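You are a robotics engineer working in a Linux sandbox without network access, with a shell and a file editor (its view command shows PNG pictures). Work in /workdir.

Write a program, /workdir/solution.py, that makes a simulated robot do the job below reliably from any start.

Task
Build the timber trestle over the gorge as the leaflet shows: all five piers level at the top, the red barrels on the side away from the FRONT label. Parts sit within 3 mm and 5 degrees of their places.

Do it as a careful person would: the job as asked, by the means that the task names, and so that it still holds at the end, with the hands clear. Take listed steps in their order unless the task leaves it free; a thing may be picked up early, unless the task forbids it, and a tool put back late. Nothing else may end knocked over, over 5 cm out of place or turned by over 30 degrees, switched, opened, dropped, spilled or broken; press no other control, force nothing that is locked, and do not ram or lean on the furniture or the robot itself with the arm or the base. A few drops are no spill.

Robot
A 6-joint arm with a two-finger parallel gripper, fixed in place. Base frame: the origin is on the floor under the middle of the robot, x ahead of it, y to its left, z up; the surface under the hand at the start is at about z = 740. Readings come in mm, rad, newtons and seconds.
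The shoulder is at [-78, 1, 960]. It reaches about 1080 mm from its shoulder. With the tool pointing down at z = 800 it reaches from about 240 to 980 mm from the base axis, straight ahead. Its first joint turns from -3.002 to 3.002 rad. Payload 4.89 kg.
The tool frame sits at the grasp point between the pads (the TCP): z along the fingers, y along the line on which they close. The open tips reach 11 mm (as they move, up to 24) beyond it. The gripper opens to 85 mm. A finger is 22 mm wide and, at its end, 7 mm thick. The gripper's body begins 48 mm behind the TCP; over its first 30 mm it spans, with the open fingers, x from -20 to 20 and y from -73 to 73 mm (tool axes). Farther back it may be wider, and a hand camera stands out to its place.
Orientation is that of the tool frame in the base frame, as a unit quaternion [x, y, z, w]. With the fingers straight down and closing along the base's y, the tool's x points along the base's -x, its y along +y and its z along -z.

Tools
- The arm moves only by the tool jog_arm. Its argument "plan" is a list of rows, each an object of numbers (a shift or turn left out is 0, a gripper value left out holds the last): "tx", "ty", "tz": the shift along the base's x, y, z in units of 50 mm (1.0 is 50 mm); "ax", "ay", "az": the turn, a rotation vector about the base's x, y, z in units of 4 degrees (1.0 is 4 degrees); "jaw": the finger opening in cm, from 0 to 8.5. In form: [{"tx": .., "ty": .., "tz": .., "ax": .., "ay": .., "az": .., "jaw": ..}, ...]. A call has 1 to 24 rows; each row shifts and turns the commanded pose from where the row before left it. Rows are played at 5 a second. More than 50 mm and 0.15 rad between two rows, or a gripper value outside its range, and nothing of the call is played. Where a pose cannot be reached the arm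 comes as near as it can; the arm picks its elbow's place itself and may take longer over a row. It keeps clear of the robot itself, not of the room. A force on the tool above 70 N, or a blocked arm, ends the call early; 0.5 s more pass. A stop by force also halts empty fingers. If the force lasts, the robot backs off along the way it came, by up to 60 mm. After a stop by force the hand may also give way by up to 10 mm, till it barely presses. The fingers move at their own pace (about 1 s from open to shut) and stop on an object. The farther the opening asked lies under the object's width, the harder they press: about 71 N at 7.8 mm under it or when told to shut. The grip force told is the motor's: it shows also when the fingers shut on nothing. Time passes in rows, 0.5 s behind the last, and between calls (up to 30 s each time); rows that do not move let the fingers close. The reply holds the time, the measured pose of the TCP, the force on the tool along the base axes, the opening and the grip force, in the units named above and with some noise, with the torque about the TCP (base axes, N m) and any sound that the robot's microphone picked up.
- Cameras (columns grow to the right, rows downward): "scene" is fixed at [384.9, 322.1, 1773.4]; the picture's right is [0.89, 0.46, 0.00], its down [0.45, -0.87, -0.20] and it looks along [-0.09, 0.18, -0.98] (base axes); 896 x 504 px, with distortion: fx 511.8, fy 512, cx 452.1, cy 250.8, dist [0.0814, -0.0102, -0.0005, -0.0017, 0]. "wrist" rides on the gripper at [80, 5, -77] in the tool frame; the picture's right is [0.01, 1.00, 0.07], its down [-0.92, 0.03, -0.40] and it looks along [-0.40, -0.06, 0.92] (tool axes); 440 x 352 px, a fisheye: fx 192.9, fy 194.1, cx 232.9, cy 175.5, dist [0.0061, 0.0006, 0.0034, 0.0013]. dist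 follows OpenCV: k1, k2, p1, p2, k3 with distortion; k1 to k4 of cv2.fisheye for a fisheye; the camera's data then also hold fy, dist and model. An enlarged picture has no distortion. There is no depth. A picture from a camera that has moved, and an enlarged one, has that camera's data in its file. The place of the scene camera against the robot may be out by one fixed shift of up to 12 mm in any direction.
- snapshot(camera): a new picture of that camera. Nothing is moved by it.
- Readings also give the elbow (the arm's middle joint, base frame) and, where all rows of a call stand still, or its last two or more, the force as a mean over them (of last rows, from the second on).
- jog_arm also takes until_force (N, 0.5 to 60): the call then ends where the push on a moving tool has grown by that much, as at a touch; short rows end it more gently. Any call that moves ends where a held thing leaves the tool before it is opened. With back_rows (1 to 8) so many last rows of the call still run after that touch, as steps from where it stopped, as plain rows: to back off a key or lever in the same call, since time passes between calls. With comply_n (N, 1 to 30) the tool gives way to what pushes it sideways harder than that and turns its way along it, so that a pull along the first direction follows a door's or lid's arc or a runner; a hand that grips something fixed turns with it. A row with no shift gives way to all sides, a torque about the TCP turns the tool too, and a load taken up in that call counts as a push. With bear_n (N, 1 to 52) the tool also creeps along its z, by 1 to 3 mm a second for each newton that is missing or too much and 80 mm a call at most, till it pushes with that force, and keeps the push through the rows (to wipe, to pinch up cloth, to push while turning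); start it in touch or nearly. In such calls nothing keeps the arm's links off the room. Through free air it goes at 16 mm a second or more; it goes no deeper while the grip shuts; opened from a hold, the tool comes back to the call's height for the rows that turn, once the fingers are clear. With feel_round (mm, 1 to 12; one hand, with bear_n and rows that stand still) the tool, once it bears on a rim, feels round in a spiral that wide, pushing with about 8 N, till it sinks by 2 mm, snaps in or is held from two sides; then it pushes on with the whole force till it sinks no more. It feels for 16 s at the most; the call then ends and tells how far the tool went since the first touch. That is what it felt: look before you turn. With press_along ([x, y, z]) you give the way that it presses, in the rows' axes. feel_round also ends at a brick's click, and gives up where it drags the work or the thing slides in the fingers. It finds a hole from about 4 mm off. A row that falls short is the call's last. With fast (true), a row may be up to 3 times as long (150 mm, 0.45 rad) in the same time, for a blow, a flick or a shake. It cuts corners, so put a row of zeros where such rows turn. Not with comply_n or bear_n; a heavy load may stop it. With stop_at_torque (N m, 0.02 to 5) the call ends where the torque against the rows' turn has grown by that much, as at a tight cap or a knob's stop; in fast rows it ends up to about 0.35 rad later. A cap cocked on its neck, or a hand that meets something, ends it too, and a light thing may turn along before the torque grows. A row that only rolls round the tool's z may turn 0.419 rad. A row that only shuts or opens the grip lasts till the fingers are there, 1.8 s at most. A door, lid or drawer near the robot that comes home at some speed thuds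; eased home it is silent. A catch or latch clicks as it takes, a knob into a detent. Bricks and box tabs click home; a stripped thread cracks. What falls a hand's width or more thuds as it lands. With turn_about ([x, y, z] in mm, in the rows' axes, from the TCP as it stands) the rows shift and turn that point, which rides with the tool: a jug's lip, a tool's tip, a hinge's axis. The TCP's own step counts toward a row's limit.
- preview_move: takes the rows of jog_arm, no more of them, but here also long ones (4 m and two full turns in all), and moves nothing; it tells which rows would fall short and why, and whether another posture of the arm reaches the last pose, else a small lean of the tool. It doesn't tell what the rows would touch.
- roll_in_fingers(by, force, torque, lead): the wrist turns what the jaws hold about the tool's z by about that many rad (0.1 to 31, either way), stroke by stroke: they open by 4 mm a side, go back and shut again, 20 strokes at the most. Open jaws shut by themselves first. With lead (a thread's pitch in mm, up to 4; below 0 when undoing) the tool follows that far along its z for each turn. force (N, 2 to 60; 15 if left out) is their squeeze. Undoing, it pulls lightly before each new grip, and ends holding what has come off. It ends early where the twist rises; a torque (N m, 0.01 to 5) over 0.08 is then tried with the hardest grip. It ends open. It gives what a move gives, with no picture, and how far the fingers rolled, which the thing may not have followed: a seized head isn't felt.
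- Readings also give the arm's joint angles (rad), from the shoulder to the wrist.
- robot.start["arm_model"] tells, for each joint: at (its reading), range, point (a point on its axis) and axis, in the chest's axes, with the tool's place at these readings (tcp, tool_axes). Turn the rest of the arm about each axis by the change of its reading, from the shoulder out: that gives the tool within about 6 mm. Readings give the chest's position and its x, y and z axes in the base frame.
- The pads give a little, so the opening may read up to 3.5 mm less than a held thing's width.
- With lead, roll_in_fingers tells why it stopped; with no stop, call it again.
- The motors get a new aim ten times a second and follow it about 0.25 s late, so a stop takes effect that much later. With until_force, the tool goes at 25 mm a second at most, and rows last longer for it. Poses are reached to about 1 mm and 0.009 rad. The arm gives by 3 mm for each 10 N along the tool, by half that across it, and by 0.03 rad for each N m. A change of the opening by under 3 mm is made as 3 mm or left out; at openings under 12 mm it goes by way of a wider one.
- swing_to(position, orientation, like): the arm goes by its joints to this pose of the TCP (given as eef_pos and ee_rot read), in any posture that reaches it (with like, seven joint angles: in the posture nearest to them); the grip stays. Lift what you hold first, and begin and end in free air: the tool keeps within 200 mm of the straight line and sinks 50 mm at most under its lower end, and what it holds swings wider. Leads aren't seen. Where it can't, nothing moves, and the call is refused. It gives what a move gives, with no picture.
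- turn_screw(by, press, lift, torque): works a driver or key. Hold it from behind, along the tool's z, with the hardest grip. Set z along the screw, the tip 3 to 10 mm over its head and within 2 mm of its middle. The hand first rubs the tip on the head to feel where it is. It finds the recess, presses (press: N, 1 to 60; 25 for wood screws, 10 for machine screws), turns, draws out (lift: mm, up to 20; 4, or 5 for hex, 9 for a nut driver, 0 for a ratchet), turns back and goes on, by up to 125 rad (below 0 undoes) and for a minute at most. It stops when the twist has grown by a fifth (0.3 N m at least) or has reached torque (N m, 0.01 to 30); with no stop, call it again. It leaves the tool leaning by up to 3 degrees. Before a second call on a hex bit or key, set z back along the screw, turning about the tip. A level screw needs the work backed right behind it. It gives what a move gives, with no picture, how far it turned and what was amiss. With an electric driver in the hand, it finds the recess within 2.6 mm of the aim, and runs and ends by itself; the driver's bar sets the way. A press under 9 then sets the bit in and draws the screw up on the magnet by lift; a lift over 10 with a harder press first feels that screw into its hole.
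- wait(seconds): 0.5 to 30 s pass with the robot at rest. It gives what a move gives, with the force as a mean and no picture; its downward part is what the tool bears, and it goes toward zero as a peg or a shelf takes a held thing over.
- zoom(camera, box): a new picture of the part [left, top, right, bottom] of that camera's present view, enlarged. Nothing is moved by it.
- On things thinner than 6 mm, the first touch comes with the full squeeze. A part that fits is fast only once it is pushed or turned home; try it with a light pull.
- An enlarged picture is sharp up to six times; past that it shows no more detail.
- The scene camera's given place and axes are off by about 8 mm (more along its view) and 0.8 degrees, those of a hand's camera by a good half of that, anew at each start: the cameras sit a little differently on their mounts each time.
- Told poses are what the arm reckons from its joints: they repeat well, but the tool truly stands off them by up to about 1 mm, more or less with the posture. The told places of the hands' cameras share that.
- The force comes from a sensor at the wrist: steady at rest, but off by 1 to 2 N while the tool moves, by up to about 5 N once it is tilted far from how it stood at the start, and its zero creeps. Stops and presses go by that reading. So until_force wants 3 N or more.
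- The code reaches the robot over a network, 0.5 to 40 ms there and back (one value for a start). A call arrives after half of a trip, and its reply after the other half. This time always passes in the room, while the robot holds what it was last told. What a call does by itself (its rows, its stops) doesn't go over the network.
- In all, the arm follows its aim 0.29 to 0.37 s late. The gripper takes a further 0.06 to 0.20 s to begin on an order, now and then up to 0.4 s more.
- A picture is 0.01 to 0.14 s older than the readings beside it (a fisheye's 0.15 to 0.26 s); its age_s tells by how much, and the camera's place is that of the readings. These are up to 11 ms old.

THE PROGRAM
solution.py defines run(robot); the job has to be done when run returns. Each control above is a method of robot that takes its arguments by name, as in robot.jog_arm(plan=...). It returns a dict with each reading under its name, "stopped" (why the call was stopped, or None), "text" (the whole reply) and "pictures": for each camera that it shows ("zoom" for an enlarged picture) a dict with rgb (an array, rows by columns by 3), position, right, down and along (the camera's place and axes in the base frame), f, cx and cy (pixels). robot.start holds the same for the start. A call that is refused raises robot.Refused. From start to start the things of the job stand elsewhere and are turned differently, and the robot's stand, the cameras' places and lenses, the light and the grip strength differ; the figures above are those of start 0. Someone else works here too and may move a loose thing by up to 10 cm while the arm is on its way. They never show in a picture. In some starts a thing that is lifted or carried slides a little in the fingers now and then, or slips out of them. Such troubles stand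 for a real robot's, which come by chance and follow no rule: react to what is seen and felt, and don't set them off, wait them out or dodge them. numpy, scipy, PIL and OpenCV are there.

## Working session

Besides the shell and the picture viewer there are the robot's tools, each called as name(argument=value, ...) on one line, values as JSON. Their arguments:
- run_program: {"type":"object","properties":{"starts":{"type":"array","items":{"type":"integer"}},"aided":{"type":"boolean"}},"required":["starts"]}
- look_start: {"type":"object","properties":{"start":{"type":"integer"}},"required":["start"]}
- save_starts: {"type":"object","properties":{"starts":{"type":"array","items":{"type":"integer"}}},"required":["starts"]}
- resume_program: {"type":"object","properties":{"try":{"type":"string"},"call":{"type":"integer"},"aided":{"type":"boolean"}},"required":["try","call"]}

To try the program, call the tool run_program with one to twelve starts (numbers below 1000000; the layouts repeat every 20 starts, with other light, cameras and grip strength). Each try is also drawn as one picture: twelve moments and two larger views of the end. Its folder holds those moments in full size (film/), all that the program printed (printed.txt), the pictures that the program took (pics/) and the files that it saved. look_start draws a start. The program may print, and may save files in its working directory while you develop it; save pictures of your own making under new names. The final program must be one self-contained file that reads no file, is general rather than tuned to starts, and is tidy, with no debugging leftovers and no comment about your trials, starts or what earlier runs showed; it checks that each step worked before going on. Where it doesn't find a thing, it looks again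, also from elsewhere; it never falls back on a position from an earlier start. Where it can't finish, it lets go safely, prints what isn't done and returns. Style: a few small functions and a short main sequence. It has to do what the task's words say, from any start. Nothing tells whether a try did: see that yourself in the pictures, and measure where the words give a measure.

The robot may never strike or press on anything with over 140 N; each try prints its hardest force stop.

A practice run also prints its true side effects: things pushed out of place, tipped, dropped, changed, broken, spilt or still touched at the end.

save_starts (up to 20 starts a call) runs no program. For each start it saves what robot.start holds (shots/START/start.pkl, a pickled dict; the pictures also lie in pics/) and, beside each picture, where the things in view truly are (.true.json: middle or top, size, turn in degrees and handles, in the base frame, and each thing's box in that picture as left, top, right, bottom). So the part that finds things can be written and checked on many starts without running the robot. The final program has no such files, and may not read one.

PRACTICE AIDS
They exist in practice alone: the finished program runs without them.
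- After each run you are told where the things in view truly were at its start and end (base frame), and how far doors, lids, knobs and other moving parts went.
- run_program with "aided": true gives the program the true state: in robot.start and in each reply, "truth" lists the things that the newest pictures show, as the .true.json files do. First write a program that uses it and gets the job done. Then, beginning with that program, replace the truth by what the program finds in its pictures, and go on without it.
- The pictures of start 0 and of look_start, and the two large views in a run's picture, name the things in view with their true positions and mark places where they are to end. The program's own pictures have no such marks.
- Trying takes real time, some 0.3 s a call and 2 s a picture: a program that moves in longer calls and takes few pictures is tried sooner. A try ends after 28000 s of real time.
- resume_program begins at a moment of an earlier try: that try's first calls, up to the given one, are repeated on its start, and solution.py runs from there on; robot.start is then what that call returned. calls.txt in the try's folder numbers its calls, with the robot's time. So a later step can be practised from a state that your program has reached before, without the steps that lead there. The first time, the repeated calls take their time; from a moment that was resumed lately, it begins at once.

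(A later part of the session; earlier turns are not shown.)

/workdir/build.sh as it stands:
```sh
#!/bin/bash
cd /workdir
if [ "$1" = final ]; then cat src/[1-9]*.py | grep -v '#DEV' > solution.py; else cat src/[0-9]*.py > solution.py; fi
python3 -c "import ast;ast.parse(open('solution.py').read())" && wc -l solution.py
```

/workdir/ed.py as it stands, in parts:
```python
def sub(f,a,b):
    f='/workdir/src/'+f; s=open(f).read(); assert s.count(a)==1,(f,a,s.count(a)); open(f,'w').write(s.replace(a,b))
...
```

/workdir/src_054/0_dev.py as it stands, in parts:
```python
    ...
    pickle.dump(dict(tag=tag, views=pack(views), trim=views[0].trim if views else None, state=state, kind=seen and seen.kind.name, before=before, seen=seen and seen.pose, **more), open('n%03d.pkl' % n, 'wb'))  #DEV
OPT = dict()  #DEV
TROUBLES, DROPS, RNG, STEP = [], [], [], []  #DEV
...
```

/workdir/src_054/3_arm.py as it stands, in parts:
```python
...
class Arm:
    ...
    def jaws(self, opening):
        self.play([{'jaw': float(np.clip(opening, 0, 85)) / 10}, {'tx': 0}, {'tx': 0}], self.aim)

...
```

```bash
cd /workdir && cat src/3_arm.py src/6_plan.py
```

```text
# ---------------------------------------------------------------- the arm

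class Trouble(Exception):
    """A step did not work out."""


SHOULDER = np.array([60., 0., 960.])
UPPER_ARM, FOREARM, SIDE_OFFSET, WRIST_LINK, HAND_LENGTH = 425, 392, 134, 100, 242


def wrist_joints(tool):
    """The places of the wrist's joints from the hand inward, and the heading of the arm's first joint."""
    hand = tool[:3, 3] - HAND_LENGTH * tool[:3, 2]
    x, y, _ = hand - SHOULDER
    heading = np.arctan2(y, x) - np.arcsin(min(SIDE_OFFSET / np.hypot(x, y), 1))
    side = np.array([-np.sin(heading), np.cos(heading), 0])
    middle = hand - WRIST_LINK * unit(np.cross(tool[:3, 2], side))
    return np.array([hand, middle, middle - SIDE_OFFSET * side]), np.degrees(heading)


def posture(tool):
    """The tool's lean from straight down (a rotation vector), its yaw within the wrist's range, and
    what is left of the wrist's range (degrees) and of the arm's stretch (mm)."""
    lean = unit(np.array([tool[1, 2], -tool[0, 2], 0])) * tilt_of(tool @ DOWN)
    (hand, middle, forearm), heading = wrist_joints(tool)
    roll = np.degrees(np.arctan2((middle - hand) @ tool[:3, 1], (middle - hand) @ tool[:3, 0]))
    yaw = heading + roll + (yaw_of(turn(*-lean) @ tool @ DOWN) - heading - roll + 180) % 360 - 180
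    span = np.array([norm((forearm - SHOULDER)[:2]), (forearm - SHOULDER)[2]])
    least_pitch = np.radians(max(.375 * heading - 41.5, -14.5))    # farther back, the elbow meets the robot's body
    elbow = UPPER_ARM * np.array([np.sin(least_pitch), np.cos(least_pitch)])
    stretch = min(UPPER_ARM + FOREARM - 8 - norm(span), span[0] - 130, norm(span - elbow) - FOREARM)
    return lean, yaw, 168 - abs(roll), stretch


def reachable(tool):
    return min(posture(tool)[2:]) > 0


def upright(tool):
    """The pose with the fingers straight down, if it leans much."""
    lean, yaw = posture(tool)[:2]
    heading = wrist_joints(shift(*tool[:3, 3]) @ DOWN)[1]
    return tool if norm(lean) < 20 else shift(*tool[:3, 3]) @ turn(z=np.clip(yaw, heading - 160, heading + 160)) @ DOWN


def path(start, end, step=35., swing=7.):
    """Poses along a straight line from start to end that turn the way the wrist can."""
    (lean0, yaw0), (lean1, yaw1) = posture(start)[:2], posture(end)[:2]
    way = end[:3, 3] - start[:3, 3]
    count = int(max(norm(way) / step, (abs(yaw1 - yaw0) + norm(lean1 - lean0)) / swing)) + 1
    return [shift(*start[:3, 3] + t * way) @ turn(*lean0 + t * (lean1 - lean0)) @ turn(z=yaw0 + t * (yaw1 - yaw0)) @ DOWN
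            for t in np.linspace(0, 1, count + 1)]


def within_reach(tool):
    """The pose, moved level towards the middle of the arm's range until the arm gets there."""
    outward = tool[:2, 3] - SHOULDER[:2]
    step = 10 * unit(outward) * np.sign(550 - norm(outward))
    poses = (shift(*k * step) @ tool for k in range(45))
    return next((pose for pose in poses if posture(pose)[3] > 8), tool)


class Arm:
    """Moves the tool to poses and takes pictures. `aim` is the commanded pose."""

    def __init__(self, robot):
        self.robot, self.reading = robot, robot.start
        self.calls = 0  #DEV
        self.aim, self.lens, self.trim = self.tool, robot.start['pictures']['wrist'], np.eye(4)
        self.first_view = View(self.lens)
        self.mount = inv(self.tool) @ self.first_view.told

    @property
    def tool(self):
        return shift(*self.reading['eef_pos']) @ turn(*Rotation.from_quat(self.reading['ee_rot']).as_rotvec(degrees=True))

    @property
    def opening(self):
        return self.reading['gripper_width']

    @property
    def loaded(self):
        return self.reading['finger_force'] > 5 and self.opening > 4

    def call(self, control, **arguments):
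        self.calls += 1  #DEV
        try:
            return getattr(self.robot, control)(**arguments)
        except self.robot.Refused as refusal:
            raise Trouble(f'the robot refused: {refusal}') from refusal

    def play(self, rows, goal, **options):
        """Plays rows that lead to the goal; gives why the arm stopped short, or None."""
        stop = None
        while rows and not stop:
            self.reading, rows = self.call('jog_arm', plan=rows[:24], **options), rows[24:]
            stop = self.reading['stopped']
        if not stop and norm((self.tool - goal)[:3, 3]) > 2 and not options:
            e = norm((self.tool - goal)[:3, 3]); why = [l for l in self.reading['text'].split('\n') if 'out of reach' in l]  #DEV
            self.reading = self.call('wait', seconds=.7)
            print('  settle %.1f -> %.1f' % (e, norm((self.tool - goal)[:3, 3])), why)  #DEV
        if not stop and norm((self.tool - goal)[:3, 3]) > 8:
            stop = 'the arm fell short'
        self.aim = self.tool if stop else goal
        return stop

    def move(self, *goals, step=35., **options):
        poses = [self.aim]
        for goal in goals:
            tightest = min(path(poses[-1], goal)[1:], key=lambda pose: posture(pose)[3])
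            for stage in [within_reach(tightest)] * int(posture(tightest)[3] < -4) + [goal]:
                if not np.allclose(poses[-1], stage):
                    poses += path(poses[-1], stage, step)[1:]
        steps = [np.r_[(b - a)[:3, 3] / 50, turn_of(b @ inv(a)) / 4] for a, b in zip(poses, poses[1:] + poses[-1:])]
        rows = [dict(zip(('tx', 'ty', 'tz', 'ax', 'ay', 'az'), row.tolist())) for row in steps]
        return self.play(rows, goals[-1], **options)

    def go(self, *goals, **options):
        """A move that has to arrive."""
        if stop := self.move(*goals, **options):
            raise Trouble(stop)

    def home_in(self, goal):
        """Goes to a pose and, while the play in the joints leaves the tool off it, makes up for half of that."""
        self.go(goal, step=5.)
        for _ in range(5):
            if norm((self.tool - goal)[:3, 3] * (1, 1, .4)) > .5 or norm(turn_of(self.tool @ inv(goal))) > .5:
                self.aim = (goal + self.tool) / 2
                self.go(goal)

    def holds(self, width):
        return self.loaded and -3.8 < self.opening - width < 1.3

    def jaws(self, opening):
        self.play([{'jaw': float(np.clip(opening, 0, 85)) / 10}, {'tx': 0}, {'tx': 0}], self.aim)

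    def grip(self, width, enough):
        """Shuts lightly on a thing of this width, and then hard unless the force is enough already."""
        self.jaws(width - 2.8)
        if self.reading['finger_force'] < enough:
            self.jaws(width - 6.5)

    def would_see(self, tool, points, screens):
        """Which points the hand camera would see closely from a tool pose."""
        view = copy(self.first_view)
        view.told, view.screens = tool @ self.mount, [(hand_screen(round(self.opening)), tool)]
        return view.sees(points, screens, norm(points - view.eye, axis=1) < 235)

    def zoom(self, low, high):
        """A picture of the directions between two points of the plane 1 ahead of the camera."""
        lens, wanted = self.lens, np.array([low, high])
        focal, centre, asked = np.array([lens['f'], lens['fy']]), np.array([lens['cx'], lens['cy']]), wanted
        for _ in range(8):
            angles = unit(asked) * np.arctan(norm(asked, axis=1, keepdims=True))
            corners = grid(*angles.T)
            corners = unit(corners) * np.tan(np.minimum(norm(corners, axis=1, keepdims=True), 1.3))
            asked = asked + .6 * (wanted - (corners.min(0), corners.max(0)))
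        size = np.array(lens['rgb'].shape[1::-1])
        pixels = np.clip(angles * focal + centre, [[0], [20]], [size - 20, size])
        picture = self.call('zoom', camera='wrist', box=pixels.ravel().tolist())['pictures']['zoom']
        v = View(picture, self.trim, [(hand_screen(round(self.opening)), self.tool)]); v.opening = round(self.opening); return v  #DEV
        return View(picture, self.trim, [(hand_screen(round(self.opening)), self.tool)])

    def look(self, points, span=.8, margin=.08):
        """Pictures that cover the points, each at most `span` wide on the plane 1 ahead."""
        local = apply(inv(self.tool @ self.mount @ self.trim), points)
        spots = local[:, :2] / np.maximum(local[:, 2:], 1)
        spots = spots[norm(spots / (1.25, 1.1), axis=1) < 1]
        if not len(spots):
            return []
        low, extent = spots.min(0), np.ptp(spots, axis=0) + 1e-6
        cells = ((spots - low) / extent * np.ceil(extent / span)).astype(int)
        groups = [spots[(cells == cell).all(1)] for cell in np.unique(cells, axis=0)]
        return [self.zoom(group.min(0) - margin, group.max(0) + margin)
                for group in groups if len(group) > .04 * len(spots)]


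# ---------------------------------------------------------------- planning

BALL = 62 * unit(grid((-1, 0, 1), (-1, 0, 1), (-1, 0)))
PAD_SPOTS = ((0, 6.5, 0), (0, 3.5, 1.5), (8.5, 2.5, 4), (-8.5, 2.5, 4))    # across the pad, from its tip, cost
NO_LOAD = np.zeros((0, 3))


class Room:
    """The heights of everything around the kit but some parts, in mm squares."""

    def __init__(self, site, *without):
        self.site, self.back, self.tried = site, shift(900, 700) @ inv(site.kit), {}
        heights = self.heights = np.full((1800, 1200), site.table, np.float32)
        self.heights[555:1245, 800:] = np.minimum(2 * np.arange(400), 265)    # the leaflet leans back in here
        for solid, pose in ((site.board, site.kit), *site.bodies(*without)):
            for hull in solid.hulls:
                self.add(hull, self.back @ pose)
        self.widened = lru_cache(None)(lambda margin: cv2.dilate(heights, np.ones((2 * margin + 1,) * 2)))

    def add(self, hull, pose):
        corners, planes = apply(pose, hull.points)[:, :2], hull.equations @ inv(pose)
        (x0, y0), (x1, y1) = np.clip([corners.min(0), corners.max(0) + 2], 0, self.heights.shape).astype(int)
        upper, patch = planes[:, 2] > -1e-9, self.heights[x0:x1, y0:y1]
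        levels = (.5 - planes[:, 3:] - planes[:, :2] @ grid(range(x0, x1), range(y0, y1)).T) / (planes[:, 2:3] + 1e-9)
        top, bottom = levels[upper].min(0), levels[~upper].max(0)
        np.maximum(patch, np.where(top > bottom, top - .5, -np.inf).reshape(patch.shape), out=patch)

    def gaps(self, points, margin):
        """How far the points are above whatever lies within `margin` to their sides."""
        x, y, z = apply(self.back, points).T
        return z - self.widened(margin)[x.round().clip(0, 1799).astype(int), y.round().clip(0, 1199).astype(int)]

    def covers(self, part):
        return (self.gaps(part.flesh, 0) < -8).mean() > .012

    def hand_gap(self, tool, opening, margin, load=NO_LOAD):
        joints = (wrist_joints(tool)[0][:, None] + BALL).reshape(-1, 3)
        return self.gaps(np.vstack([apply(tool, hand_solid(round(opening)).points), apply(tool, load), joints]), margin).min()

    def stops(self, kind):
        """Ways to put a part down where it rests firmly, is easy to reach and has little around it."""
        site = self.site
        spots = apply(self.back @ site.kit, site.scale * grid(range(-380, 381, 8), range(-198, 80, 8), (0,)))
        stretch = abs(norm(apply(inv(self.back), spots) - SHOULDER, axis=1) - 620)
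        for rest, yaw in product(kind.rests, range(0, 360, 45)):
            pose = inv(site.kit) @ site.settled(Part(kind, site.kit @ turn(z=yaw) @ kind.lying(rest))).pose
            points = apply(pose, [*kind.solid.corners, *kind.solid.skin[:150, 0]])
            cells, z = tuple((spots[:, None] + points)[..., :2].astype(int).T), points[:, 2:]
            level = (self.widened(3)[cells] - z).max(0)
            levers = np.array([apply(turn(z=angle), points)[:, :1] for angle in range(0, 360, 45)])
            footing, full = ((levers * touch).max(1).min(0) for touch in (self.heights[cells] - z > level - 1.5, z < 1.5))
            around = sum((self.widened(margin)[cells].max(0) - level) * 15 / margin for margin in (12, 25, 70))
            firm = (footing >= min(14, .9 * full)) & (abs(level - 8) < 9)
            overhang = (self.widened(3)[cells] < level - 6).mean(0)
            bother = np.where(firm, around + level * z.max() / 10 + stretch / 20 + 100 * overhang, np.inf)
            if bother.min() < np.inf:
                yield Part(kind, inv(self.back) @ shift(*spots[bother.argmin(), :2], level[bother.argmin()]) @ pose)

    def ledges(self, kind):
        """Ways to lay a stringer from bank to bank in front of the piers, where a finger can be under it."""
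        spot = self.site.gorge.pose @ shift(0, -49.5 * self.site.scale, (BANK_Z + .5) * self.site.scale)
        return [Part(kind, spot @ kind.lying(rest)) for rest in kind.rests if kind.name == 'stringer']


@dataclass(eq=False)
class Grasp:
    pose: np.ndarray    # of the tool, in the part's frame
    width: float
    play: float         # by how much the rest of the part lets the jaws open
    cost: float
    square: bool

    def bite(self, kind):
        """How far the part reaches up between the fingers."""
        points = apply(inv(self.pose), kind.solid.points)
        return tip_reach(self.width) - points[abs(points[:, 0]) < 12, 2].min(initial=20)

    def load(self, kind):
        """The part's points in the tool frame, also as they would be after sliding most of its bite."""
        points = apply(inv(self.pose), kind.solid.points)
        return np.vstack([points, points + .7 * self.bite(kind) * Z])


def grasp_at(kind, grip, tips, cost):
    """The grasp with the finger tips at about this pose, or None if the part does not fit into the hand."""
    x, y, z = apply(inv(tips), kind.solid.points).T
    between = y[(abs(x) < 11) & (z < 0) & (abs(y) < grip.reach)]
    if not len(between) or (width := np.ptp(between)) > 78:
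        return None
    middle = between.min() + width / 2
    outside = abs(y - middle) - width / 2
    play = (outside - np.where(z < -6, 15, 7))[(abs(x) < 12.5) & (z < 0) & (abs(y) > grip.reach)].min(initial=84.9 - width)
    if play < 6 or ((abs(x) < 23) & ((z < -65) | (z < -34) & (outside > 1))).any():
        return None
    end_unseen = ((x - 80) / (z + 101)).max() > .35
    return Grasp(tips @ shift(0, middle, -tip_reach(width)), width, play, grip.cost + cost + 2 * end_unseen, grip.square)


@lru_cache(None)
def grasps_of(kind):
    """The ways to hold a kind of part, and as arrays their poses, their costs and which are square."""
    grasps = []
    for grip, side, angle in product(kind.grips, (1, -1), range(0, 360, 10)):
        ahead, pose = apply(turn(*angle * grip.axis), np.eye(3)[abs(grip.axis).argmin()]), shift(*grip.point)
        pose[:3, :3] = np.transpose([np.cross(side * grip.axis, ahead), side * grip.axis, ahead])
        grasps += filter(None, (grasp_at(kind, grip, pose @ shift(across, 0, depth), cost) for across, depth, cost in PAD_SPOTS))
    return grasps, *map(np.array, zip(*((grasp.pose, grasp.cost, grasp.square) for grasp in grasps)))


def jaw_room(room, tool, grasp):
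    """By how much the jaws can be open beyond a grasp's width at this pose; 0 if the hand cannot go there."""
    before, width = tool @ shift(z=-30), grasp.width
    if room.hand_gap(tool, width, 1) > .5 and all(map(reachable, (tool, before, shift(z=30) @ tool))):
        for extra, margin, gap in ((14, 5, 1.5), (10, 2, 1), (6, 1, 0)):
            if extra <= grasp.play and all(room.hand_gap(pose, width + extra, margin) > gap for pose in (tool, before)):
                return extra
    return 0


def tightness(room, tool, grasp):
    """The effort for the lack of room around the fingers and of the wrist's range at this pose."""
    key = tool.round(2).tobytes(), round(grasp.width)
    if key not in room.tried:
        extra = jaw_room(room, tool, grasp)
        room.tried[key] = 18 / extra - 18 / 14 + 9 / (posture(tool)[2] + 2) if extra else np.inf
    return room.tried[key]


def best_grasp(room, stays, square=False):
    """The effort and the easiest grasp in which a part can be held at all these stays."""
    grasps, poses, costs, squares = grasps_of(stays[0].kind)
    tools = np.array([stay.pose for stay in stays])[:, None] @ poses
    lean = np.degrees(np.arccos(-tools[..., 2, 2].clip(-1, 1)))
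    camera_behind = tools[..., :3, 0] @ room.site.kit[:3, 1]
    efforts = lean / (4 + 8 * squares) + (lean / 30) ** 2 + .3 * camera_behind
    efforts[lean > 69.5] = np.inf
    for failed in room.site.failures:
        efforts += 6 * np.exp(-(norm((tools - failed)[..., :3, 2:], axis=2) @ (2.5, .05)) ** 2)
    camera_low = np.maximum(-tools[-1, :, 2, 0] - .2, 0)
    efforts = efforts.sum(0) + efforts[-1] + 25 * camera_low + np.where(squares >= square, costs, np.inf)
    best = np.inf, None
    for k in np.argsort(efforts):
        if (effort := efforts[k]) >= best[0]:
            break
        for tool in tools[:, k]:
            effort += effort < best[0] and tightness(room, tool, grasps[k])
        if effort < best[0]:
            best = effort, replace(grasps[k])
    return best


@dataclass(eq=False)
class Move:
    effort: float
    grasp: Grasp
    start: Part    # the part, turned to the twin that the grasp is meant for
    seat: Part
    rest: Part     # where the part settles when it is let go in that seat


def easiest(room, part, seat, square=False):
    starts = [Part(part.kind, part.pose @ twin) for twin in part.kind.twins]
    return min((Move(*best_grasp(room, [start, seat], square), start, seat, seat) for start in starts), key=lambda move: move.effort)


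def effort_left(room, stop, place):
    """How hard it is to get on from a stop: least to the place itself, more if only into the air above it."""
    direct, aloft = (easiest(room, stop, Part(place.kind, shift(z=z) @ place.pose), square=True).effort for z in (0, 100))
    return min(direct, 100 + aloft, 200 + tilt_of(stop.pose))


def plan(room, part, place):
    """The easiest move that brings a part to its place if that is due, or else to a stop from which it is nearer."""
    kind, due = part.kind, place is room.site.empty()[0]
    best = easiest(room, part, place, square=True) if due else Move(np.inf, None, part, place, place)
    if not best.grasp and best_grasp(room, [part])[1]:
        stops = [stop for stop in (*room.stops(kind), *room.ledges(kind)) if (stop.miss(part) > 20).any()]
        onward = {stop: effort_left(room, stop, place) for stop in stops}
        for stop, roll in product(sorted(stops, key=onward.get), {0, kind.teeter, -kind.teeter}):
            if (effort := onward[stop] + abs(roll) / 4) < best.effort:
                move = easiest(room, part, stop.rolled(roll), square=roll != 0)
                best = min(best, replace(move, effort=move.effort + effort, rest=stop), key=lambda move: move.effort)
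    return best


def hindrance(site, part):
    """Another part that lies on this one or keeps the hand from it, or None."""
    def is_free(*gone):
        room = Room(site, part, *gone)
        return not room.covers(part) and best_grasp(room, [part])[1]

    def distance(other):
        return norm(other.points[::15, None] - part.points[::15], axis=2).min()

    others = sorted((other for other in (*site.loose, *site.top_layer().values()) if other is not part), key=distance)
    return None if is_free() else next(filter(is_free, others[:4]), None)
```

```bash
cd /workdir && cat src/5_site.py
```

```text
# ---------------------------------------------------------------- the parts and their places

@dataclass(eq=False)
class Grip:
    point: tuple
    axis: np.ndarray         # along which the fingers close
    cost: float
    reach: float = np.inf    # they take only what lies this near the point along the axis
    square: bool = True      # the pads lie flat, so the part does not turn as they shut


@dataclass(eq=False)
class Kind:
    name: str
    solid: Solid
    least: float           # the share of its edges that has to show
    depth: float = 0.      # how far it goes into its seat
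    grips: tuple = ()
    layer: int = 0         # parts of a higher layer cover it
    symmetry: int = 1      # about its z
    topples: tuple = ()    # rotation vectors of the other ways in which it can lie
    flips: tuple = ()      # rotation vectors after which it looks much the same
    clues: tuple = ()      # these give votes for or against its lying the way up that it seems to
    mimics: tuple = ()     # shifts after which it looks much the same
    teeter: float = 0.     # let go when rolled by so many degrees, it still falls back
    force: float = 100.    # enough to hold it, in N
    redness: float = -1.   # the least log(red / green) of its faces
    hue_play: float = .11  # how far the light shifts its tint
    tint = None            # known once it has been seen closely

    def __post_init__(self):
        self.twins = [turn(z=360 * k / self.symmetry) for k in range(self.symmetry)]
        self.rests = [turn(*rest) for rest in ((), *self.topples)]
        self.rolls_unseen = (90,) in self.flips

    def has_colour(self, tints):
        return (tints[..., 0] > self.redness) & (self.tint is None or norm(tints - self.tint, axis=-1) < self.hue_play)

    def near_colour(self, view, size=13):
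        return cv2.dilate(cv2.medianBlur(self.has_colour(view.tints).astype(np.uint8), 3), np.ones((size, size)))

    def sifted(self, view):
        """The view with only those edges left that have its colour beside them."""
        view = copy(view)
        view.tensor = view.tensor * self.near_colour(view, 7)[..., None]
        return view

    def lying(self, rest):
        """The pose in which it lies that way on z = 0, with its middle over the origin."""
        pose = rest @ shift(*-self.solid.middle)
        return shift(z=-apply(pose, self.solid.corners)[:, 2].min()) @ pose


@dataclass(eq=False)
class Part:
    kind: Kind
    pose: np.ndarray
    score: float = 0.

    @property
    def body(self):
        return self.kind.solid, self.pose

    @property
    def middle(self):
        return apply(self.pose, self.kind.solid.middle)

    @property
    def points(self):
        return apply(self.pose, self.kind.solid.points)

    @property
    def flesh(self):
        """Points a little under its faces."""
        at, normals = self.kind.solid.skin.transpose(1, 0, 2)
        return apply(self.pose, at - 2 * normals)

    def turned(self, *vector):
        """The part turned about its middle and its own axes, with its lowest point as high as before."""
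        middle = shift(*self.kind.solid.middle)
        part = Part(self.kind, self.pose @ middle @ turn(*vector) @ inv(middle))
        return Part(self.kind, shift(z=self.points[:, 2].min() - part.points[:, 2].min()) @ part.pose)

    def rolled(self, angle):
        """The part rolled about its own x on what it lies on."""
        way = np.cross(self.pose[:3, 0], Z) * np.radians(angle) * np.ptp(self.points[:, 2]) / 2
        return Part(self.kind, shift(*way) @ self.turned(angle).pose)

    def tints(self, views, screens=()):
        """The colours that the pictures show on its faces."""
        at, normals = apply(self.pose, self.kind.solid.skin[:, 0]), self.kind.solid.skin[:, 1] @ self.pose[:3, :3].T
        tints = [np.zeros((1, 2))]
        for view in views:
            if (seen := view.sees(at, screens, (unit(view.eye - at) * normals).sum(1) > .3)).any():
                tints.append(sample(view.tints, view.project(at[None, seen]))[0])
        return np.vstack(tints)

    def colour_share(self, views, screens=()):
        return self.kind.has_colour(self.tints(views, screens)).mean()

    def overlaps(self, other):
        inside, corners = apply(inv(other.pose), self.flesh), other.kind.solid.corners
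        return ((inside > corners.min(0) - 1) & (inside < corners.max(0) + 1)).all(1).mean() > .25

    def miss(self, place):
        """How far it is from a place, in mm and in degrees."""
        angle = min(norm(turn_of(inv(place.pose @ twin) @ self.pose)) for twin in self.kind.twins)
        if self.kind.symmetry > 2:
            angle = tilt_of(inv(place.pose) @ self.pose)
        return np.array([norm(self.middle - place.middle), angle])


def strip_along(part, view, screens, y, z, half):
    """The brightness of a strip along a face or a corner of a stringer, in 1 x 0.1 mm cells, as far as it is well seen."""
    middle, extent = part.kind.solid.middle, np.ptp(part.kind.solid.corners, axis=0) / 2
    line = apply(part.pose, middle + extent * grid(np.arange(-1, 1, 1 / extent[0]), (y,), (z,)))
    facing = all(side * way > .3 for side, way in zip((y, z), unit((apply(inv(part.pose), view.eye) - middle)[1:])) if side)
    across = np.arange(-half, half, .1)[:, None] * unit(np.cross(line[0] - view.eye, part.pose[:3, 0]))
    line = line[view.sees(line, screens, facing & (norm(line - view.eye, axis=1) < 240))]
    return sample(view.rgb, view.project(line[:, None] + across)).mean(2) if len(line) > 45 else None


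def bevel_clues(part, view, screens):
    """A stringer's lower corners are bevelled: they show two lines where the upper ones show one."""
    for y, z in product((-1, 1), (-1, 1)):
        if (strip := strip_along(part, view, screens, y, z, 3.5)) is not None:
            steps = abs(np.diff(np.sqrt(strip.mean(0))))
            first = steps[20:50].argmax() + 20
            second = steps[abs(abs(np.arange(len(steps)) - first) - 16.5) < 3].max()
            yield z * max(1 - second / (.12 * steps[first]), -1)


def bolt_clues(part, view, screens):
    """A stringer has small dark bolt heads on its sides only."""
    y, z = max(((1, 0), (-1, 0), (0, 1), (0, -1)), key=part.pose[2, 1:3].dot)
    if (strip := strip_along(part, view, screens, y, z, 2.5)) is not None:
        darkness = 1 - strip[3:-3] / np.minimum(strip[:-6], strip[6:]).clip(1)
        yield (abs(y) - abs(z)) * np.clip(10 * (darkness.max() - .17), -1, 1)


def hole_clues(part, view, screens):
    """A barrel's lower end has a dark hole in the middle."""
    for end in (-1, 1):
        z = max(end * part.kind.solid.corners[:, 2].max(), 0)
        rings = apply(part.pose, lathe([(1, z), (4.5, z)], 12))
        if end * unit(apply(inv(part.pose), view.eye))[2] > .35 and view.sees(rings, screens).all():
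            inner, outer = sample(view.rgb, view.project(rings.reshape(12, 2, 3))).mean((0, 2))
            yield end * np.clip(6 * (inner / outer - .85), -1, 1)


def scaled_kind(scale, name, shape, least, depth, grips, **more):
    grips = [replace(grip, point=scale * np.array(grip.point), reach=scale * grip.reach) for grip in grips]
    return Kind(name, Solid(*shape, scale), least, scale * depth, grips, **more)


def pier_kind(scale, rank):
    name, top, plain = ('shortest', 'short', 'medium', 'tall', 'tallest')[rank], pier_height(rank), rank not in (2, 3)
    grips = [Grip((0, 0, top - 3.5), X, 0), *[Grip((0, y, z), X, 4) for y in (-30, 0, 30) for z in (top - 3.5, 5)],
             *[Grip((0, y, top / 2), Z, 9) for y in (-23, 0, 23)],
             *[Grip((x, y, z), Y, 12, 19, False) for x in (-1.5, 1.5) for y in (-26, 26) for z in range(25, top - 20, 5)]]
    grips += [Grip((0, 0, top - 3.5), Y, 5)] if plain else [Grip((x, PIN_Y, top + 1.5), Y, abs(x), 15) for x in (-9, -7.5, 7.5, 9)]
    return scaled_kind(scale, f'{name} pier', pier_shape(rank), .27, 9, grips,
                       symmetry=1 + plain, topples=[(0, 90), (0, -90)][plain:])


def abutment_kind(scale):
    grips = [Grip((0, 0, 17), Y, 0), *[Grip((0, y, 17), X, 1 + abs(y) / 8) for y in (-16, 0, 16)],
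             *[Grip((-6, y, 24), Z, 8) for y in (-16, 16)]]
    return scaled_kind(scale, 'abutment', abutment_shape(), .38, 6.3, grips,
                       topples=[(0, 90), (0, -90), (90,), (-90,)], hue_play=.2)


def stringer_kind(scale):
    grips = [Grip((x, y, z), apply(turn(roll + slant), Y), abs(abs(x) - 84) / 20 + abs(slant) / 4, square=not slant)
             for x in range(-140, 141, 56) for slant in (0, -15, 15, -24, 24)
             for roll, y, z in ((0, 0, 9.5), (90, -2.5, 6), (180, 0, 2.5), (270, 2.5, 6))]
    rolls = [(90,), (180,), (270,)]
    return scaled_kind(scale, 'stringer', stringer_shape(), .47, 16.5, grips, layer=1, symmetry=2, topples=rolls, flips=rolls,
                       mimics=[shift(*side * way) for side in (-1, 1) for way in (5 * X, 10 * X, 3 * Y, 3 * Z)],
                       clues=[bevel_clues, bolt_clues], teeter=21, hue_play=.18)


def deck_kind(scale):
    grips = [grip for x in range(-60, 61, 20) for grip in
             (Grip((x, 0, 9.5), Y, abs(x) / 20), *[Grip((x, y, 13.4), Y, 8 + abs(x) / 10, 8) for y in (-22, 22)])]
    return scaled_kind(scale, 'deck', deck_shape(), .45, 7, grips, layer=2, symmetry=2,
                       mimics=[shift(scale * k * 84 / 9) for k in (-1, -.5, .5, 1)], hue_play=.15)


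def barrel_kind(scale):
    grips = [Grip((0, 0, z), apply(turn(z=yaw), X), abs(z - 10.5)) for yaw in (0, -20, 20) for z in (7.5, 10.5, 13)]
    grips += [Grip((0, y, 9.5), apply(turn(y=slant), X), 8 + y, square=False) for y in (0, 2) for slant in np.arange(1, 8) * 22.5]
    return scaled_kind(scale, 'barrel', barrel_shape(), .38, 6.7, grips, layer=2, symmetry=18,
                       topples=[(90,)], flips=[(180,)], clues=[hole_clues], teeter=20, force=11, redness=.45, hue_play=.7)


def leaflet_steps(scale):
    """The kind of part and its pose in the kit's frame for each step, in the leaflet's order."""
    def place(x, y, z, yaw=0):
        return shift(x * scale, y * scale, z * scale) @ turn(z=yaw)

    def pier(rank):
        return pier_kind(scale, rank), place(SOCKET_X[rank], 0, CAP_Z - pier_height(rank))

    abutment, stringer, deck, barrel = abutment_kind(scale), stringer_kind(scale), deck_kind(scale), barrel_kind(scale)
    return [pier(4), (abutment, place(-KEY_X, 0, BANK_Z)), (abutment, place(KEY_X, 0, BANK_Z, 180)),
            pier(2), pier(3), pier(0), pier(1),
            *[(stringer, place(0, y, CAP_Z)) for y in (16, -16)],
            *[(deck, place(x, 0, CAP_Z + 7)) for x in (-87.2, 87.2)],
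            *[(barrel, place(SOCKET_X[rank], PIN_Y, CAP_Z + 3)) for rank in (2, 3)]]


CARRIERS = {11: 3, 12: 4}    # the barrels' steps, and those of the piers that they stand on


def best_of(parts):
    return max(parts, key=lambda part: part.score)


def by_score(parts):
    return sorted(parts, key=lambda part: -part.score)


def distinct(parts):
    """The parts by falling score, without those that overlap a better one."""
    kept = []
    for part in by_score(parts):
        if not any(part.overlaps(better) for better in kept):
            kept.append(part)
    return kept


UNMOVED = (1, 1, .7, .5, 1, 1), (1.5, 1, .5)    # the spread and blurs for a part that should be where it was


class Site:
    """What is known of the table: the board, the gorge, its places, the parts in them and the loose parts."""

    def __init__(self, kit, scale):
        self.kit, self.scale, self.loose, self.built, self.surveys = kit, scale, [], {}, 0
        self.failures = []     # the tool poses at which a grasp did not work
        self.doubted = []      # the close matches that were too weak
        self.laid_out = []     # the parts as they were first found
        self.left_at = None    # where a part last left the fingers
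        self.gorge = Part(Kind('gorge', Solid(*gorge_shape(), scale), .32), kit)
        self.holders, self.board = Solid(*holders_shape(), scale), Solid([BOARD], scale=scale)
        self.table = scale * BOARD[:, 2].min()
        self.places = [Part(kind, kit @ pose) for kind, pose in leaflet_steps(scale)]
        self.carriers = {self.places[k]: (self.places[j], inv(self.places[j].pose) @ self.places[k].pose)
                         for k, j in CARRIERS.items()}

    @contextmanager
    def trying(self, tool):
        try:
            yield
        except Trouble:
            self.failures.append(tool)
            raise

    def parts(self):
        return [*self.loose, *self.built.values()]

    def bodies(self, *without):
        return [(self.holders, self.kit), *(part.body for part in (self.gorge, *self.parts()) if part not in without)]

    def top_layer(self):
        """The filled places that nothing is built on, with their parts."""
        top = max((place.kind.layer for place in self.built), default=0)
        return {place: part for place, part in self.built.items() if place.kind.layer == top}

    def loosen(self, part):
        self.built = {place: other for place, other in self.built.items() if other is not part}
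        self.loose = [other for other in self.loose if other is not part] + [part]

    def empty(self):
        return [place for k, place in enumerate(self.places) if place not in self.built and k in OPT.get('only', range(13))]  #DEV
        return [place for place in self.places if place not in self.built]

    def missing(self):
        return Counter(place.kind for place in self.places) - Counter(part.kind for part in self.parts())

    def surely_upright(self, part):
        """Whether a part stands as it was laid out, or in one of its places."""
        return tilt_of(part.pose) < 30 and any(other.kind is part.kind and (part.miss(other) < 4).all()
                                               for other in (*self.laid_out, *self.places))

    def match(self, part, views, spread=(4, 4, 2, 3, 3, 5), blurs=(3, 2, 1.2, .7, .5), axes=np.eye(4), start=None):
        start = part.pose if start is None else start
        return Part(part.kind, *fit(part.kind.solid, start, views, spread, blurs, self.bodies(part), axes))

    def measure(self, part, views, spread, axes=np.eye(4), start=None):
        """A close match. Strong edges nearby can draw a wide search off, so narrow ones go first."""
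        blurs = (2.5, 1.5, 1, .6, .4, .3, .3)
        matches = [self.match(part, views, spread, blurs[first:], axes, start) for first in (4, 2, 0)]
        return max(matches, key=lambda match: match.score - .015 * matches.index(match))

    def doubts(self, match, within):
        return sum(other.kind is match.kind and (match.miss(other) < within).all() for other in self.doubted)

    def convinces(self, match):
        """Whether a close match is good enough. In poor light it is weak, but fits a place or comes up again."""
        in_place = any(place.kind is match.kind and (match.miss(place) < 1.5).all() for place in self.places)
        return match.score > match.kind.least + .06 * (1 - min(self.doubts(match, 1.5) + in_place, 2))

    def clash(self, part, match):
        """The share of a part that would lie inside other things if a match of it were right."""
        return np.any([solid.contains(apply(inv(pose), match.flesh)) for solid, pose in self.bodies(part)], 0).mean()

    def among_mimics(self, part, seen, views, blurs):
        """A match of a part, or a better one in a pose that looks much the same."""
        if not part.kind.mimics:
            return seen
        sifted, spread = [part.kind.sifted(view) for view in views], (2, 2, 1, 1, 1, 1)
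        for _ in range(3):
            same, *others = (self.match(part, sifted, spread, blurs, start=seen.pose @ mimic)
                             for mimic in (shift(), *part.kind.mimics))
            print('  mimics', *('%.2f' % (other.score - 4 * self.clash(part, other)) for other in (same, *others))) if part in self.loose else 0  #DEV
            best = max(same, *others, key=lambda match: match.score + .01 * (match is same) - 4 * self.clash(part, match))
            if best is same or best.miss(same)[0] < 1:
                break
            seen = self.match(part, views, spread, blurs, start=best.pose)
        return seen

    def follow_gorge(self, pose):
        """The gorge stands loose: it takes its places and what is built along."""
        moved = pose @ inv(self.gorge.pose)
        for part in (self.gorge, *self.places, *self.built.values()):
            part.pose = moved @ part.pose

    def settled(self, part):
        """The part as it comes to rest on the board and the table."""
        points, middle = part.points[part.points[:, 2] < part.middle[2]], part.middle
        on_board = self.board.contains(apply(inv(self.kit), points) * (1, 1, 0) - Z)
        gaps, lever = points[:, 2] - self.kit[2, 3] - self.table * ~on_board, points - middle
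        outer = ConvexHull(np.c_[lever[:, :2], gaps], qhull_options='QJ').vertices
        rise, *tip = linprog([1, 0, 0], np.c_[-np.ones(len(outer)), -lever[outer, 1], lever[outer, 0]], gaps[outer],
                             bounds=[(None, None), (-.2, .2), (-.2, .2)]).x
        return Part(part.kind, shift(*middle + rise * Z) @ turn(*np.degrees(tip)) @ shift(*-middle) @ part.pose)

    def is_propped(self, part):
        return (self.settled(part).miss(part) > (4, 8)).any()

    def at_rest(self, part, seen, views):
        """A close match of a part, laid flat on the board or the table if it fits about as well so."""
        if self.is_propped(seen):
            return seen
        resting = self.measure(part, views, (2, 2, 1, .1, .1, 2), start=self.settled(seen).pose)
        return resting if resting.score > seen.score - .05 else seen

    def right_way_up(self, part, views):
        """The match of a part or of one of its flips that fits best and has the most clues for it."""
        ways = []
        for start in (part.turned(*flip).pose for flip in ((), *part.kind.flips)):
            way = self.at_rest(part, self.measure(part, views, (3, 3, 2, 4, 2, 3), start, start), views)
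            votes = [vote for clue, view in product(part.kind.clues, views) for vote in clue(way, view, self.bodies(part))]
            print('   t%.0f %.2f %+.1f/%d' % (tilt_of(way.pose), way.score, sum(votes), len(votes)), end='')  #DEV
            ways.append(replace(way, score=way.score + .04 * sum(votes) + .02 * way.pose[2, 2]))
        return best_of(ways)

    def guesses(self, kind, views):
        """Parts of this kind that might explain the edges in pictures taken from one place."""
        x = apply(inv(self.kit), views[0].eye)[0]
        edges, found = EdgeMap([views], self.kit, (x - 340, -340), (x + 340, 180), 2.,
                               lambda view: view.unhidden(self.bodies()) * kind.near_colour(view)), []
        for rest in kind.rests[:1] if kind.rolls_unseen else kind.rests:
            yaws = 0, 360 / (kind.symmetry if rest is kind.rests[0] else 1)
            parts = [Part(kind, pose, score) for score, pose in edges.search(kind.solid, kind.lying(rest), yaws, 25)]
            found += distinct(part for part in parts if part.colour_share(views) > .35)
        for part in by_score(found)[:4]:
            sight = (part.middle - views[0].eye) / (part.middle - views[0].eye)[2]
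            yield from (Part(kind, shift(*drop * sight) @ part.pose) for drop in (0, self.table))
            yield self.settled(Part(kind, shift(*self.table / 3 * sight) @ part.pose))

    def polished(self, part, stations):
        """A rough match slid along its length to where it fits best. It scores less if it does not rest
        on the board or the table, or is not seen whole from two places."""
        views = sum(stations, [])
        slid = [self.match(Part(part.kind, part.pose @ shift(x)), views) for x in range(-27, 28, 9)]
        free = self.among_mimics(part, best_of(slid), views, (2, 1.2, .7, .5))
        resting = best_of(self.match(self.settled(free.turned(*flip)), views, (2, 2, .5, .3, .3, 1), (1.5, 1, .5))
                          for flip in [(), (90,)][:1 + part.kind.rolls_unseen])
        part = resting if resting.score > .8 * free.score else Part(part.kind, free.pose, .8 * free.score)
        sightings = sum(np.any([view.frames(part.points) for view in station], 0) for station in stations)
        return Part(part.kind, part.pose, part.score * np.minimum(sightings / 2, 1).mean())

    def has_room(self, part):
        """Whether a match lies above the table and clear of all parts but those that it can be built on."""
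        others = [other for other in self.parts() if other in self.loose or other.kind.layer >= part.kind.layer]
        return part.points[:, 2].min() > self.kit[2, 3] + self.table - 6 and not any(map(part.overlaps, others))

    def accept(self, parts, views, margin=0., colour=.45):
        """Adds the best of these matches to the loose parts, as far as they are wanted and likely."""
        for part in sorted(parts, key=lambda part: .06 * self.doubts(part, 12) - part.score):
            wanted = part.kind in self.missing() and part.score > part.kind.least + margin
            if wanted and self.has_room(part) and part.colour_share(views, self.bodies()) > colour:
                self.loose.append(part)

    def check_built(self, views):
        """Empties the places of the top layer whose parts are no longer seen in them."""
        for place, part in self.top_layer().items():
            seen = self.match(part, views, *UNMOVED)
            if seen.score < .9 * part.kind.least or seen.miss(place)[0] > 2.8:
                print('  unbuilt', part.kind.name, seen.score, seen.miss(place))  #DEV
                del self.built[place]

    def recall(self, views):
        """Looks for the parts where they last were, in the empty places and, for piers, in the holders.
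        Gives the matches."""
        empty = self.empty()
        empty = [place for place in self.places if place not in self.built]  #DEV
        held = [Part(place.kind, self.kit @ shift(x * self.scale) @ turn(z=yaw))
                for place in empty if 'pier' in place.kind.name for x in HOLDER_X for yaw in (0, 180)]
        known, self.loose = self.loose, []
        likely = [self.match(part, views, *UNMOVED) for part in known + empty + held]
        for part in likely[:len(known)]:
            part.score *= 1.15
        self.accept(likely, views, .06)
        return likely

    def lying_parts(self, kind, stations):
        """Parts of this kind that might lie on the board or the table."""
        views = sum(stations, [])
        rough = distinct(self.match(guess, views) for station in stations for guess in self.guesses(kind, station))
        return [self.polished(part, stations) for part in rough[:6]]
```

```bash
cd /workdir && head -5 runs/056_start170/calls.txt | cut -c1-250; grep -n "jaw" runs/056_start170/calls.txt | cut -c1-150 | sed -n 20,70p; cat lg.sh res.py | head -40
```

```text
1 0.1 s zoom
2 6.6 s jog_arm
3 6.6 s zoom
4 6.7 s zoom
5 6.7 s zoom
#!/bin/bash
# lg.sh run 'from-regex' nlines
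awk "/$2/{f=1} f" runs/$1/printed.txt | grep -v '\] gorge' | head -${3:-20} | tr -s ' ' | cut -c1-${4:-130}
# res.py RUN NOTE  < code : solution.py that restores the site of that note and runs the code (default: build on)
import sys,pickle,subprocess,textwrap,numpy as np
run,n=sys.argv[1],int(sys.argv[2]); code=sys.stdin.read().strip() or 'build(arm, site)'
subprocess.run('./build.sh')
D=pickle.load(open(f'runs/{run}/n{n:03d}.pkl','rb')); st=D['state']
L=lambda a:'np.array(%s)'%np.round(a,7).tolist()
loose=list(st['loose'])
if D['tag'] in('inspect','sides'):
    i=min((i for i,(k,p) in enumerate(loose) if k==D['kind']),key=lambda i:np.linalg.norm((loose[i][1]-D['seen'])[:3,3])); loose.pop(i); loose.append((D['kind'],D['seen']))
open('solution.py','a').write(f'''

def run(robot):
    robot.start['pictures'] = robot.snapshot(camera='wrist')['pictures']
    arm = Arm(robot); dev_start(robot); arm.trim[:] = {L(D['trim'])}; STEP[:] = [-1]
    site = Site({L(st['kit'])}, {st['scale']}); site.follow_gorge({L(st['gorge'])}); site.surveys = 2
    K = {{p.kind.name: p.kind for p in site.places}}
    site.loose = [{', '.join('Part(K[%r], %s)'%(k,L(p)) for k,p in loose)}]
    site.built = {{{', '.join('site.places[%d]: Part(site.places[%d].kind, %s)'%(i,i,L(p)) for i,p in st['built'])}}}
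    part = site.loose[-1]; site.left_at = part.middle
    try:
{textwrap.indent(code,' '*8)}
    except Trouble as t: print('Stopped', t)
    print(' ' * 2500, 'BUILT', len(site.built), TROUBLES, 't %.0f' % (time.time() - T0))
''')
```

```bash
cd /workdir && cp solution.py final_056.py && cp -r src src_056 && sed -i 's/^OPT = dict()/OPT = dict(only=[0,4,6], tries=3)/' src/0_dev.py && python3 - <<'E'
from ed import *
sub('3_arm.py',"""        self.jaws(width - 2.8)
""","""        self.jaws(width - 2.8)
        print('  light: %.1f of %.1f, force %.0f' % (self.opening, width, self.reading['finger_force']))  #DEV
""")
E
./build.sh
```

```text
1768 solution.py
```

run_program(starts=[170,174])

```text
start 170: the program ran to its end; ended at 388 s after 339 calls; force stops 0; side effects: none; picture: runs/057_start170/film.png
truly, at the start (base frame, mm): shortest timber pier middle [458.0, 789.0, 773.0], turned -174.0 degrees; medium timber pier middle [-136.0, 732.0, 787.0], turned 6.0 degrees; tallest timber pier middle [-77.0, 732.0, 796.0], turned -174.0 degrees; tall timber pier middle [399.0, 789.0, 793.0], turned 6.0 degrees; short timber pier middle [-193.0, 719.0, 779.0], turned -174.0 degrees; stone abutment middle [-45.0, 601.0, 775.0], turned -76.0 degrees; long stringer middle [164.0, 655.0, 757.0], turned 6.0 degrees; track deck middle [-187.0, 567.0, 758.0], turned 96.0 degrees; red water barrel middle [-130.0, 563.0, 760.0], turned -152.0 degrees; stone abutment middle [565.0, 638.0, 775.0], turned -88.0 degrees; long stringer middle [203.0, 601.0, 757.0], turned -6.0 degrees; track deck middle [478.0, 688.0, 758.0], turned -156.0 degrees; red water barrel middle [475.0, 606.0, 760.0], turned -51.0 degrees; plaster gorge middle [162.0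, 757.0, 787.0], turned 6.0 degrees; trestle kit board middle [168.0, 699.0, 751.0], turned 6.0 degrees
truly, at the end (base frame, mm): shortest timber pier middle [458.0, 789.0, 773.0], turned -174.0 degrees; medium timber pier middle [-136.0, 732.0, 787.0], turned 6.0 degrees; tallest timber pier middle [162.0, 758.0, 806.0], turned -174.0 degrees; tall timber pier middle [215.0, 769.0, 815.0], turned 6.0 degrees; short timber pier middle [-193.0, 719.0, 779.0], turned -174.0 degrees; stone abutment middle [-45.0, 601.0, 775.0], turned -76.0 degrees; long stringer middle [164.0, 655.0, 757.0], turned 6.0 degrees; track deck middle [-187.0, 567.0, 758.0], turned 96.0 degrees; red water barrel middle [-130.0, 563.0, 760.0], turned -152.0 degrees; stone abutment middle [565.0, 638.0, 775.0], turned -88.0 degrees; long stringer middle [203.0, 601.0, 757.0], turned -6.0 degrees; track deck middle [478.0, 688.0, 758.0], turned -156.0 degrees; red water barrel middle [475.0, 606.0, 760.0], turned -51.0 degrees
                                                                                                                                                                                                                                                                                                                                                                                                                                                                                                                                                                                                                                                                                                                                                                                                                                                                                                                                                                                                                                                                                                                                                                                                                                                                                                                                                                                                                               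                                                                                                                                                                                                                                                                                                                                                                                                                                                                                                                                                                                                                                                                                                                                                                                                                                                                                          BUILT 2 ['tall pier: the fingers did not shut on it @106', 'tall pier: it slipped out of the fingers @159', 'short pier: the fingers did not shut on it @213', 'short pier: the fingers did not shut on it @260', 'short pier: the fingers did not shut on it @305'] t 397

start 174: the program ran to its end; ended at 335 s after 263 calls; force stops 0; side effects: none; picture: runs/057_start174/film.png
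truly, at the start (base frame, mm): shortest timber pier middle [485.0, 700.0, 763.0], turned -176.0 degrees; medium timber pier middle [-109.0, 664.0, 778.0], turned 4.0 degrees; tallest timber pier middle [-50.0, 661.0, 787.0], turned -176.0 degrees; tall timber pier middle [426.0, 702.0, 783.0], turned 4.0 degrees; short timber pier middle [-167.0, 653.0, 769.0], turned -176.0 degrees; stone abutment middle [41.0, 477.0, 765.0], turned 108.0 degrees; long stringer middle [191.0, 576.0, 747.0], turned -172.0 degrees; track deck middle [-92.0, 550.0, 748.0], turned 170.0 degrees; red water barrel middle [-125.0, 504.0, 751.0], turned -102.0 degrees; stone abutment middle [116.0, 466.0, 765.0], turned 44.0 degrees; long stringer middle [202.0, 543.0, 747.0], turned -172.0 degrees; track deck middle [496.0, 601.0, 748.0], turned -154.0 degrees; red water barrel middle [514.0, 545.0, 751.0], turned 23.0 degrees; trestle kit board middle [192.0, 620.0, 741.0], turned 4.0 degrees; plaster gorge middle [188.0, 679.0, 777.0], turned 4.0 degrees
truly, at the end (base frame, mm): shortest timber pier middle [485.0, 700.0, 763.0], turned -176.0 degrees; medium timber pier middle [-109.0, 664.0, 778.0], turned 4.0 degrees; tallest timber pier middle [188.0, 679.0, 796.0], turned -176.0 degrees; tall timber pier middle [242.0, 688.0, 805.0], turned 4.0 degrees; short timber pier middle [297.0, 687.0, 814.0], turned -176.0 degrees; stone abutment middle [41.0, 477.0, 765.0], turned 108.0 degrees; long stringer middle [192.0, 576.0, 747.0], turned -172.0 degrees; track deck middle [-92.0, 550.0, 748.0], turned 170.0 degrees; stone abutment middle [116.0, 466.0, 765.0], turned 44.0 degrees; long stringer middle [202.0, 543.0, 747.0], turned -172.0 degrees; track deck middle [496.0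, 601.0, 748.0], turned -154.0 degrees; red water barrel middle [514.0, 545.0, 751.0], turned 23.0 degrees
                                                                                                                                                                                                                                                                                                                                                                                                                                                                                                                                                                                                                                                                                                                                                                                                                                                                                                                                                                                                                                                                                                                                                                                                                                                                                                                                                                                                                                                                                                                                                                                                                                                                                                                                                                                                                                                                                                                                                                                                                                                                                                                                                                                                                                                                                                                                                                                     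                                                                                                                                              BUILT 3 ['tall pier: the fingers did not shut on it @114'] t 338
```

```bash
cd /workdir && for s in 170 174; do grep -E "light|width|Trouble|Next|!!|held|down" runs/057_start$s/printed.txt | tr -s ' ' | cut -c1-150; done; echo; cat runs/05[0-4]*/printed.txt runs/04[0-5]*/printed.txt | grep -E "^  width" | python3 -c "
import sys,re,numpy as np
a=np.array([[float(x) for x in re.findall(r'-?\d+\.?\d*',l)] for l in sys.stdin])
for lo,hi in ((6,8.5),(8.5,10.5),(10.5,12.5),(12.5,16),(16,40),(40,90)):
    m=(a[:,1]>=lo)&(a[:,1]<hi)
    if m.any(): print(lo,hi,m.sum(),np.percentile(a[m,0]-a[m,1],[0,1,5,50,95,99,100]).round(1),np.percentile(a[m,2],[0,5,50,95,100]))
"
```

```text
Next: the tallest pier
 plan: width 7.8 cost 0.0 at [ 0. -0. 76.] lean 1 -> 0, to place [0. 0.]
 light: 7.6 of 7.8, force 6
 width 7.6 of 7.8, force 6
 [3] held n2 2s score 0.64 slid [-0.1 -0.1 -0.3] [-0. -0.2 0. ]
 hover: off [-0.3 0.3] down: off [-0.1 0.5 -1.2] [ 0.2 -0. 0.2] [0.0, -0.8, 4.6]
Next: the tall pier
 plan: width 7.8 cost 0.0 at [ 0. -0. 64.] lean 0 -> 0, to place [0. 0.]
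 light: 7.6 of 7.8, force 4
 width 7.6 of 7.8, force 4
Trouble: the fingers did not shut on it
Next: the tall pier
 plan: width 8.2 cost 4.0 at [ 0. -29. 64.] lean 0 -> 0, to place [0. 0.]
 light: 8.0 of 8.2, force 5
 width 8.0 of 8.2, force 6
 [10] held n2 2s score 0.62 slid [-0.1 2. -0.8] [-1.9 -0.2 0.3]
 hover: off [0.1 0.1] down: off [-0. 0.6 -1.3] [0.2 0.2 0.1] [-0.1, -0.6, 3.8]
 !! at [ 54. -28. 107.] 8.0 5.0 None
Trouble: it slipped out of the fingers
Next: the tall pier
 plan: width 7.8 cost 0.0 at [ 0. -0. 64.] lean 0 -> 0, to place [0. 0.]
Next: the short pier
 plan: width 7.8 cost 0.0 at [ 0. -0. 41.] lean 1 -> 0, to place [0. 0.]
 light: 7.6 of 7.8, force 4
 width 7.6 of 7.8, force 4
Trouble: the fingers did not shut on it
Next: the short pier
 plan: width 8.2 cost 4.0 at [ 0. -29. 41.] lean 1 -> 0, to place [0. 0.]
 light: 8.0 of 8.2, force 6
 width 8.0 of 8.2, force 5
Trouble: the fingers did not shut on it
Next: the short pier
 plan: width 8.2 cost 4.0 at [-0. 29. 41.] lean 2 -> 0, to place [0. 0.]
 light: 8.0 of 8.2, force 4
 width 8.0 of 8.2, force 4
Trouble: the fingers did not shut on it
Next: the tallest pier
 plan: width 7.8 cost 0.0 at [-0. -0. 76.] lean 0 -> 0, to place [0. 0.]
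 light: 7.4 of 7.8, force 4
 width 7.4 of 7.8, force 5
 [3] held n2 2s score 0.65 slid [-0.1 0.3 0. ] [-0.4 -0. 0. ]
 hover: off [0.3 0.2] down: off [ 0.1 0.3 -2.2] [-0.1 -0.2 -0. ] [-0.3, -0.1, 3.7]
Next: the tall pier
 plan: width 7.8 cost 0.0 at [ 0. -0. 64.] lean 0 -> 0, to place [0. 0.]
 light: 7.4 of 7.8, force 4
 width 7.4 of 7.8, force 4
Trouble: the fingers did not shut on it
Next: the tall pier
 plan: width 19.5 cost 4.0 at [ 0. 29. 64.] lean 0 -> 0, to place [0. 0.]
 light: 19.1 of 19.5, force 5
 width 19.1 of 19.5, force 19
 [10] held n2 2s score 0.70 slid [-0.4 0. 0.4] [-0.2 -0. 0.1]
 hover: off [ 0.3 -0.7] down: off [-0. 1.7 4. ] [ 0.7 -0.1 -0.3] [0.1, 2.0, 0.7]
 [12] held n2 2s score 0.68 slid [ 1.3 -0. -0.8] [-0.2 1.2 -0.1]
 hover: off [-0.2 -0.1] down: off [-0.4 0. -0.1] [ 0.1 0.4 -0.3] [-0.3, -0.8, 5.4]
Next: the short pier
 plan: width 7.8 cost 0.0 at [ 0. -0. 41.] lean 2 -> 0, to place [0. 0.]
 light: 7.4 of 7.8, force 6
 width 7.4 of 7.8, force 6
 [17] held n2 2s score 0.65 slid [ 0.4 -0.1 -0.5] [-0.5 -0.3 0. ]
 hover: off [-0.3 0.3] down: off [ 0.3 0.6 -1. ] [-0. -0. 0.] [-0.2, -0.7, 4.5]

6 8.5 184 [-0.4 -0.4 -0.3 -0.1  0.1  0.2  0.2] [ 5.   16.15 41.   78.85 94.  ]
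8.5 10.5 78 [-6.2 -1.7 -0.3 -0.1  0.2  0.3  0.3] [ 0.   13.55 38.   62.   71.  ]
10.5 12.5 7 [-1.3 -1.3 -1.2 -0.5  0.1  0.1  0.1] [20.  27.5 52.  54.4 55. ]
12.5 16 94 [-0.7 -0.6 -0.5 -0.1  0.1  0.2  0.2] [12.   13.   18.   47.35 65.  ]
16 40 12 [-0.2 -0.2 -0.2 -0.1  0.1  0.2  0.2] [20.   20.   26.   74.45 86.  ]
40 90 145 [-5.2 -0.3 -0.3  0.   0.2  0.3  0.3] [ 1. 18. 42. 65. 86.]
```

```bash
cd /workdir && sed -n 98,108p runs/057_start170/calls.txt; cat > solution.py <<'E'
def run(robot):
    def jaws(o):
        r = robot.jog_arm(plan=[{'jaw': o / 10}, {'tx': 0}, {'tx': 0}])
        print('%.1f:%.1f/%.0f' % (o, r['gripper_width'], r['finger_force']), end=' ')
        return r
    print(robot.start['gripper_width'], robot.start['finger_force'])
    r = jaws(1.3); print(r['text'][:600])
    jaws(0); jaws(0)
    for seq in ((5, 0), (5, 0), (0,), (0,), (1.3,), (1.3,), (3,), (5, 1.3), (6.5, 1.3), (6.5, 0), (4, 0)):
        print()
        jaws(14)
        for o in seq: jaws(o)
    jaws(14)
E
```

```text
98 135.4 s jog_arm
99 136.6 s jog_arm
100 137.7 s jog_arm
101 138.7 s jog_arm
102 139.7 s jog_arm
103 140.8 s jog_arm
104 142.8 s jog_arm
105 148.9 s jog_arm
106 154.9 s jog_arm
107 156.3 s jog_arm
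108 157.8 s jog_arm
```

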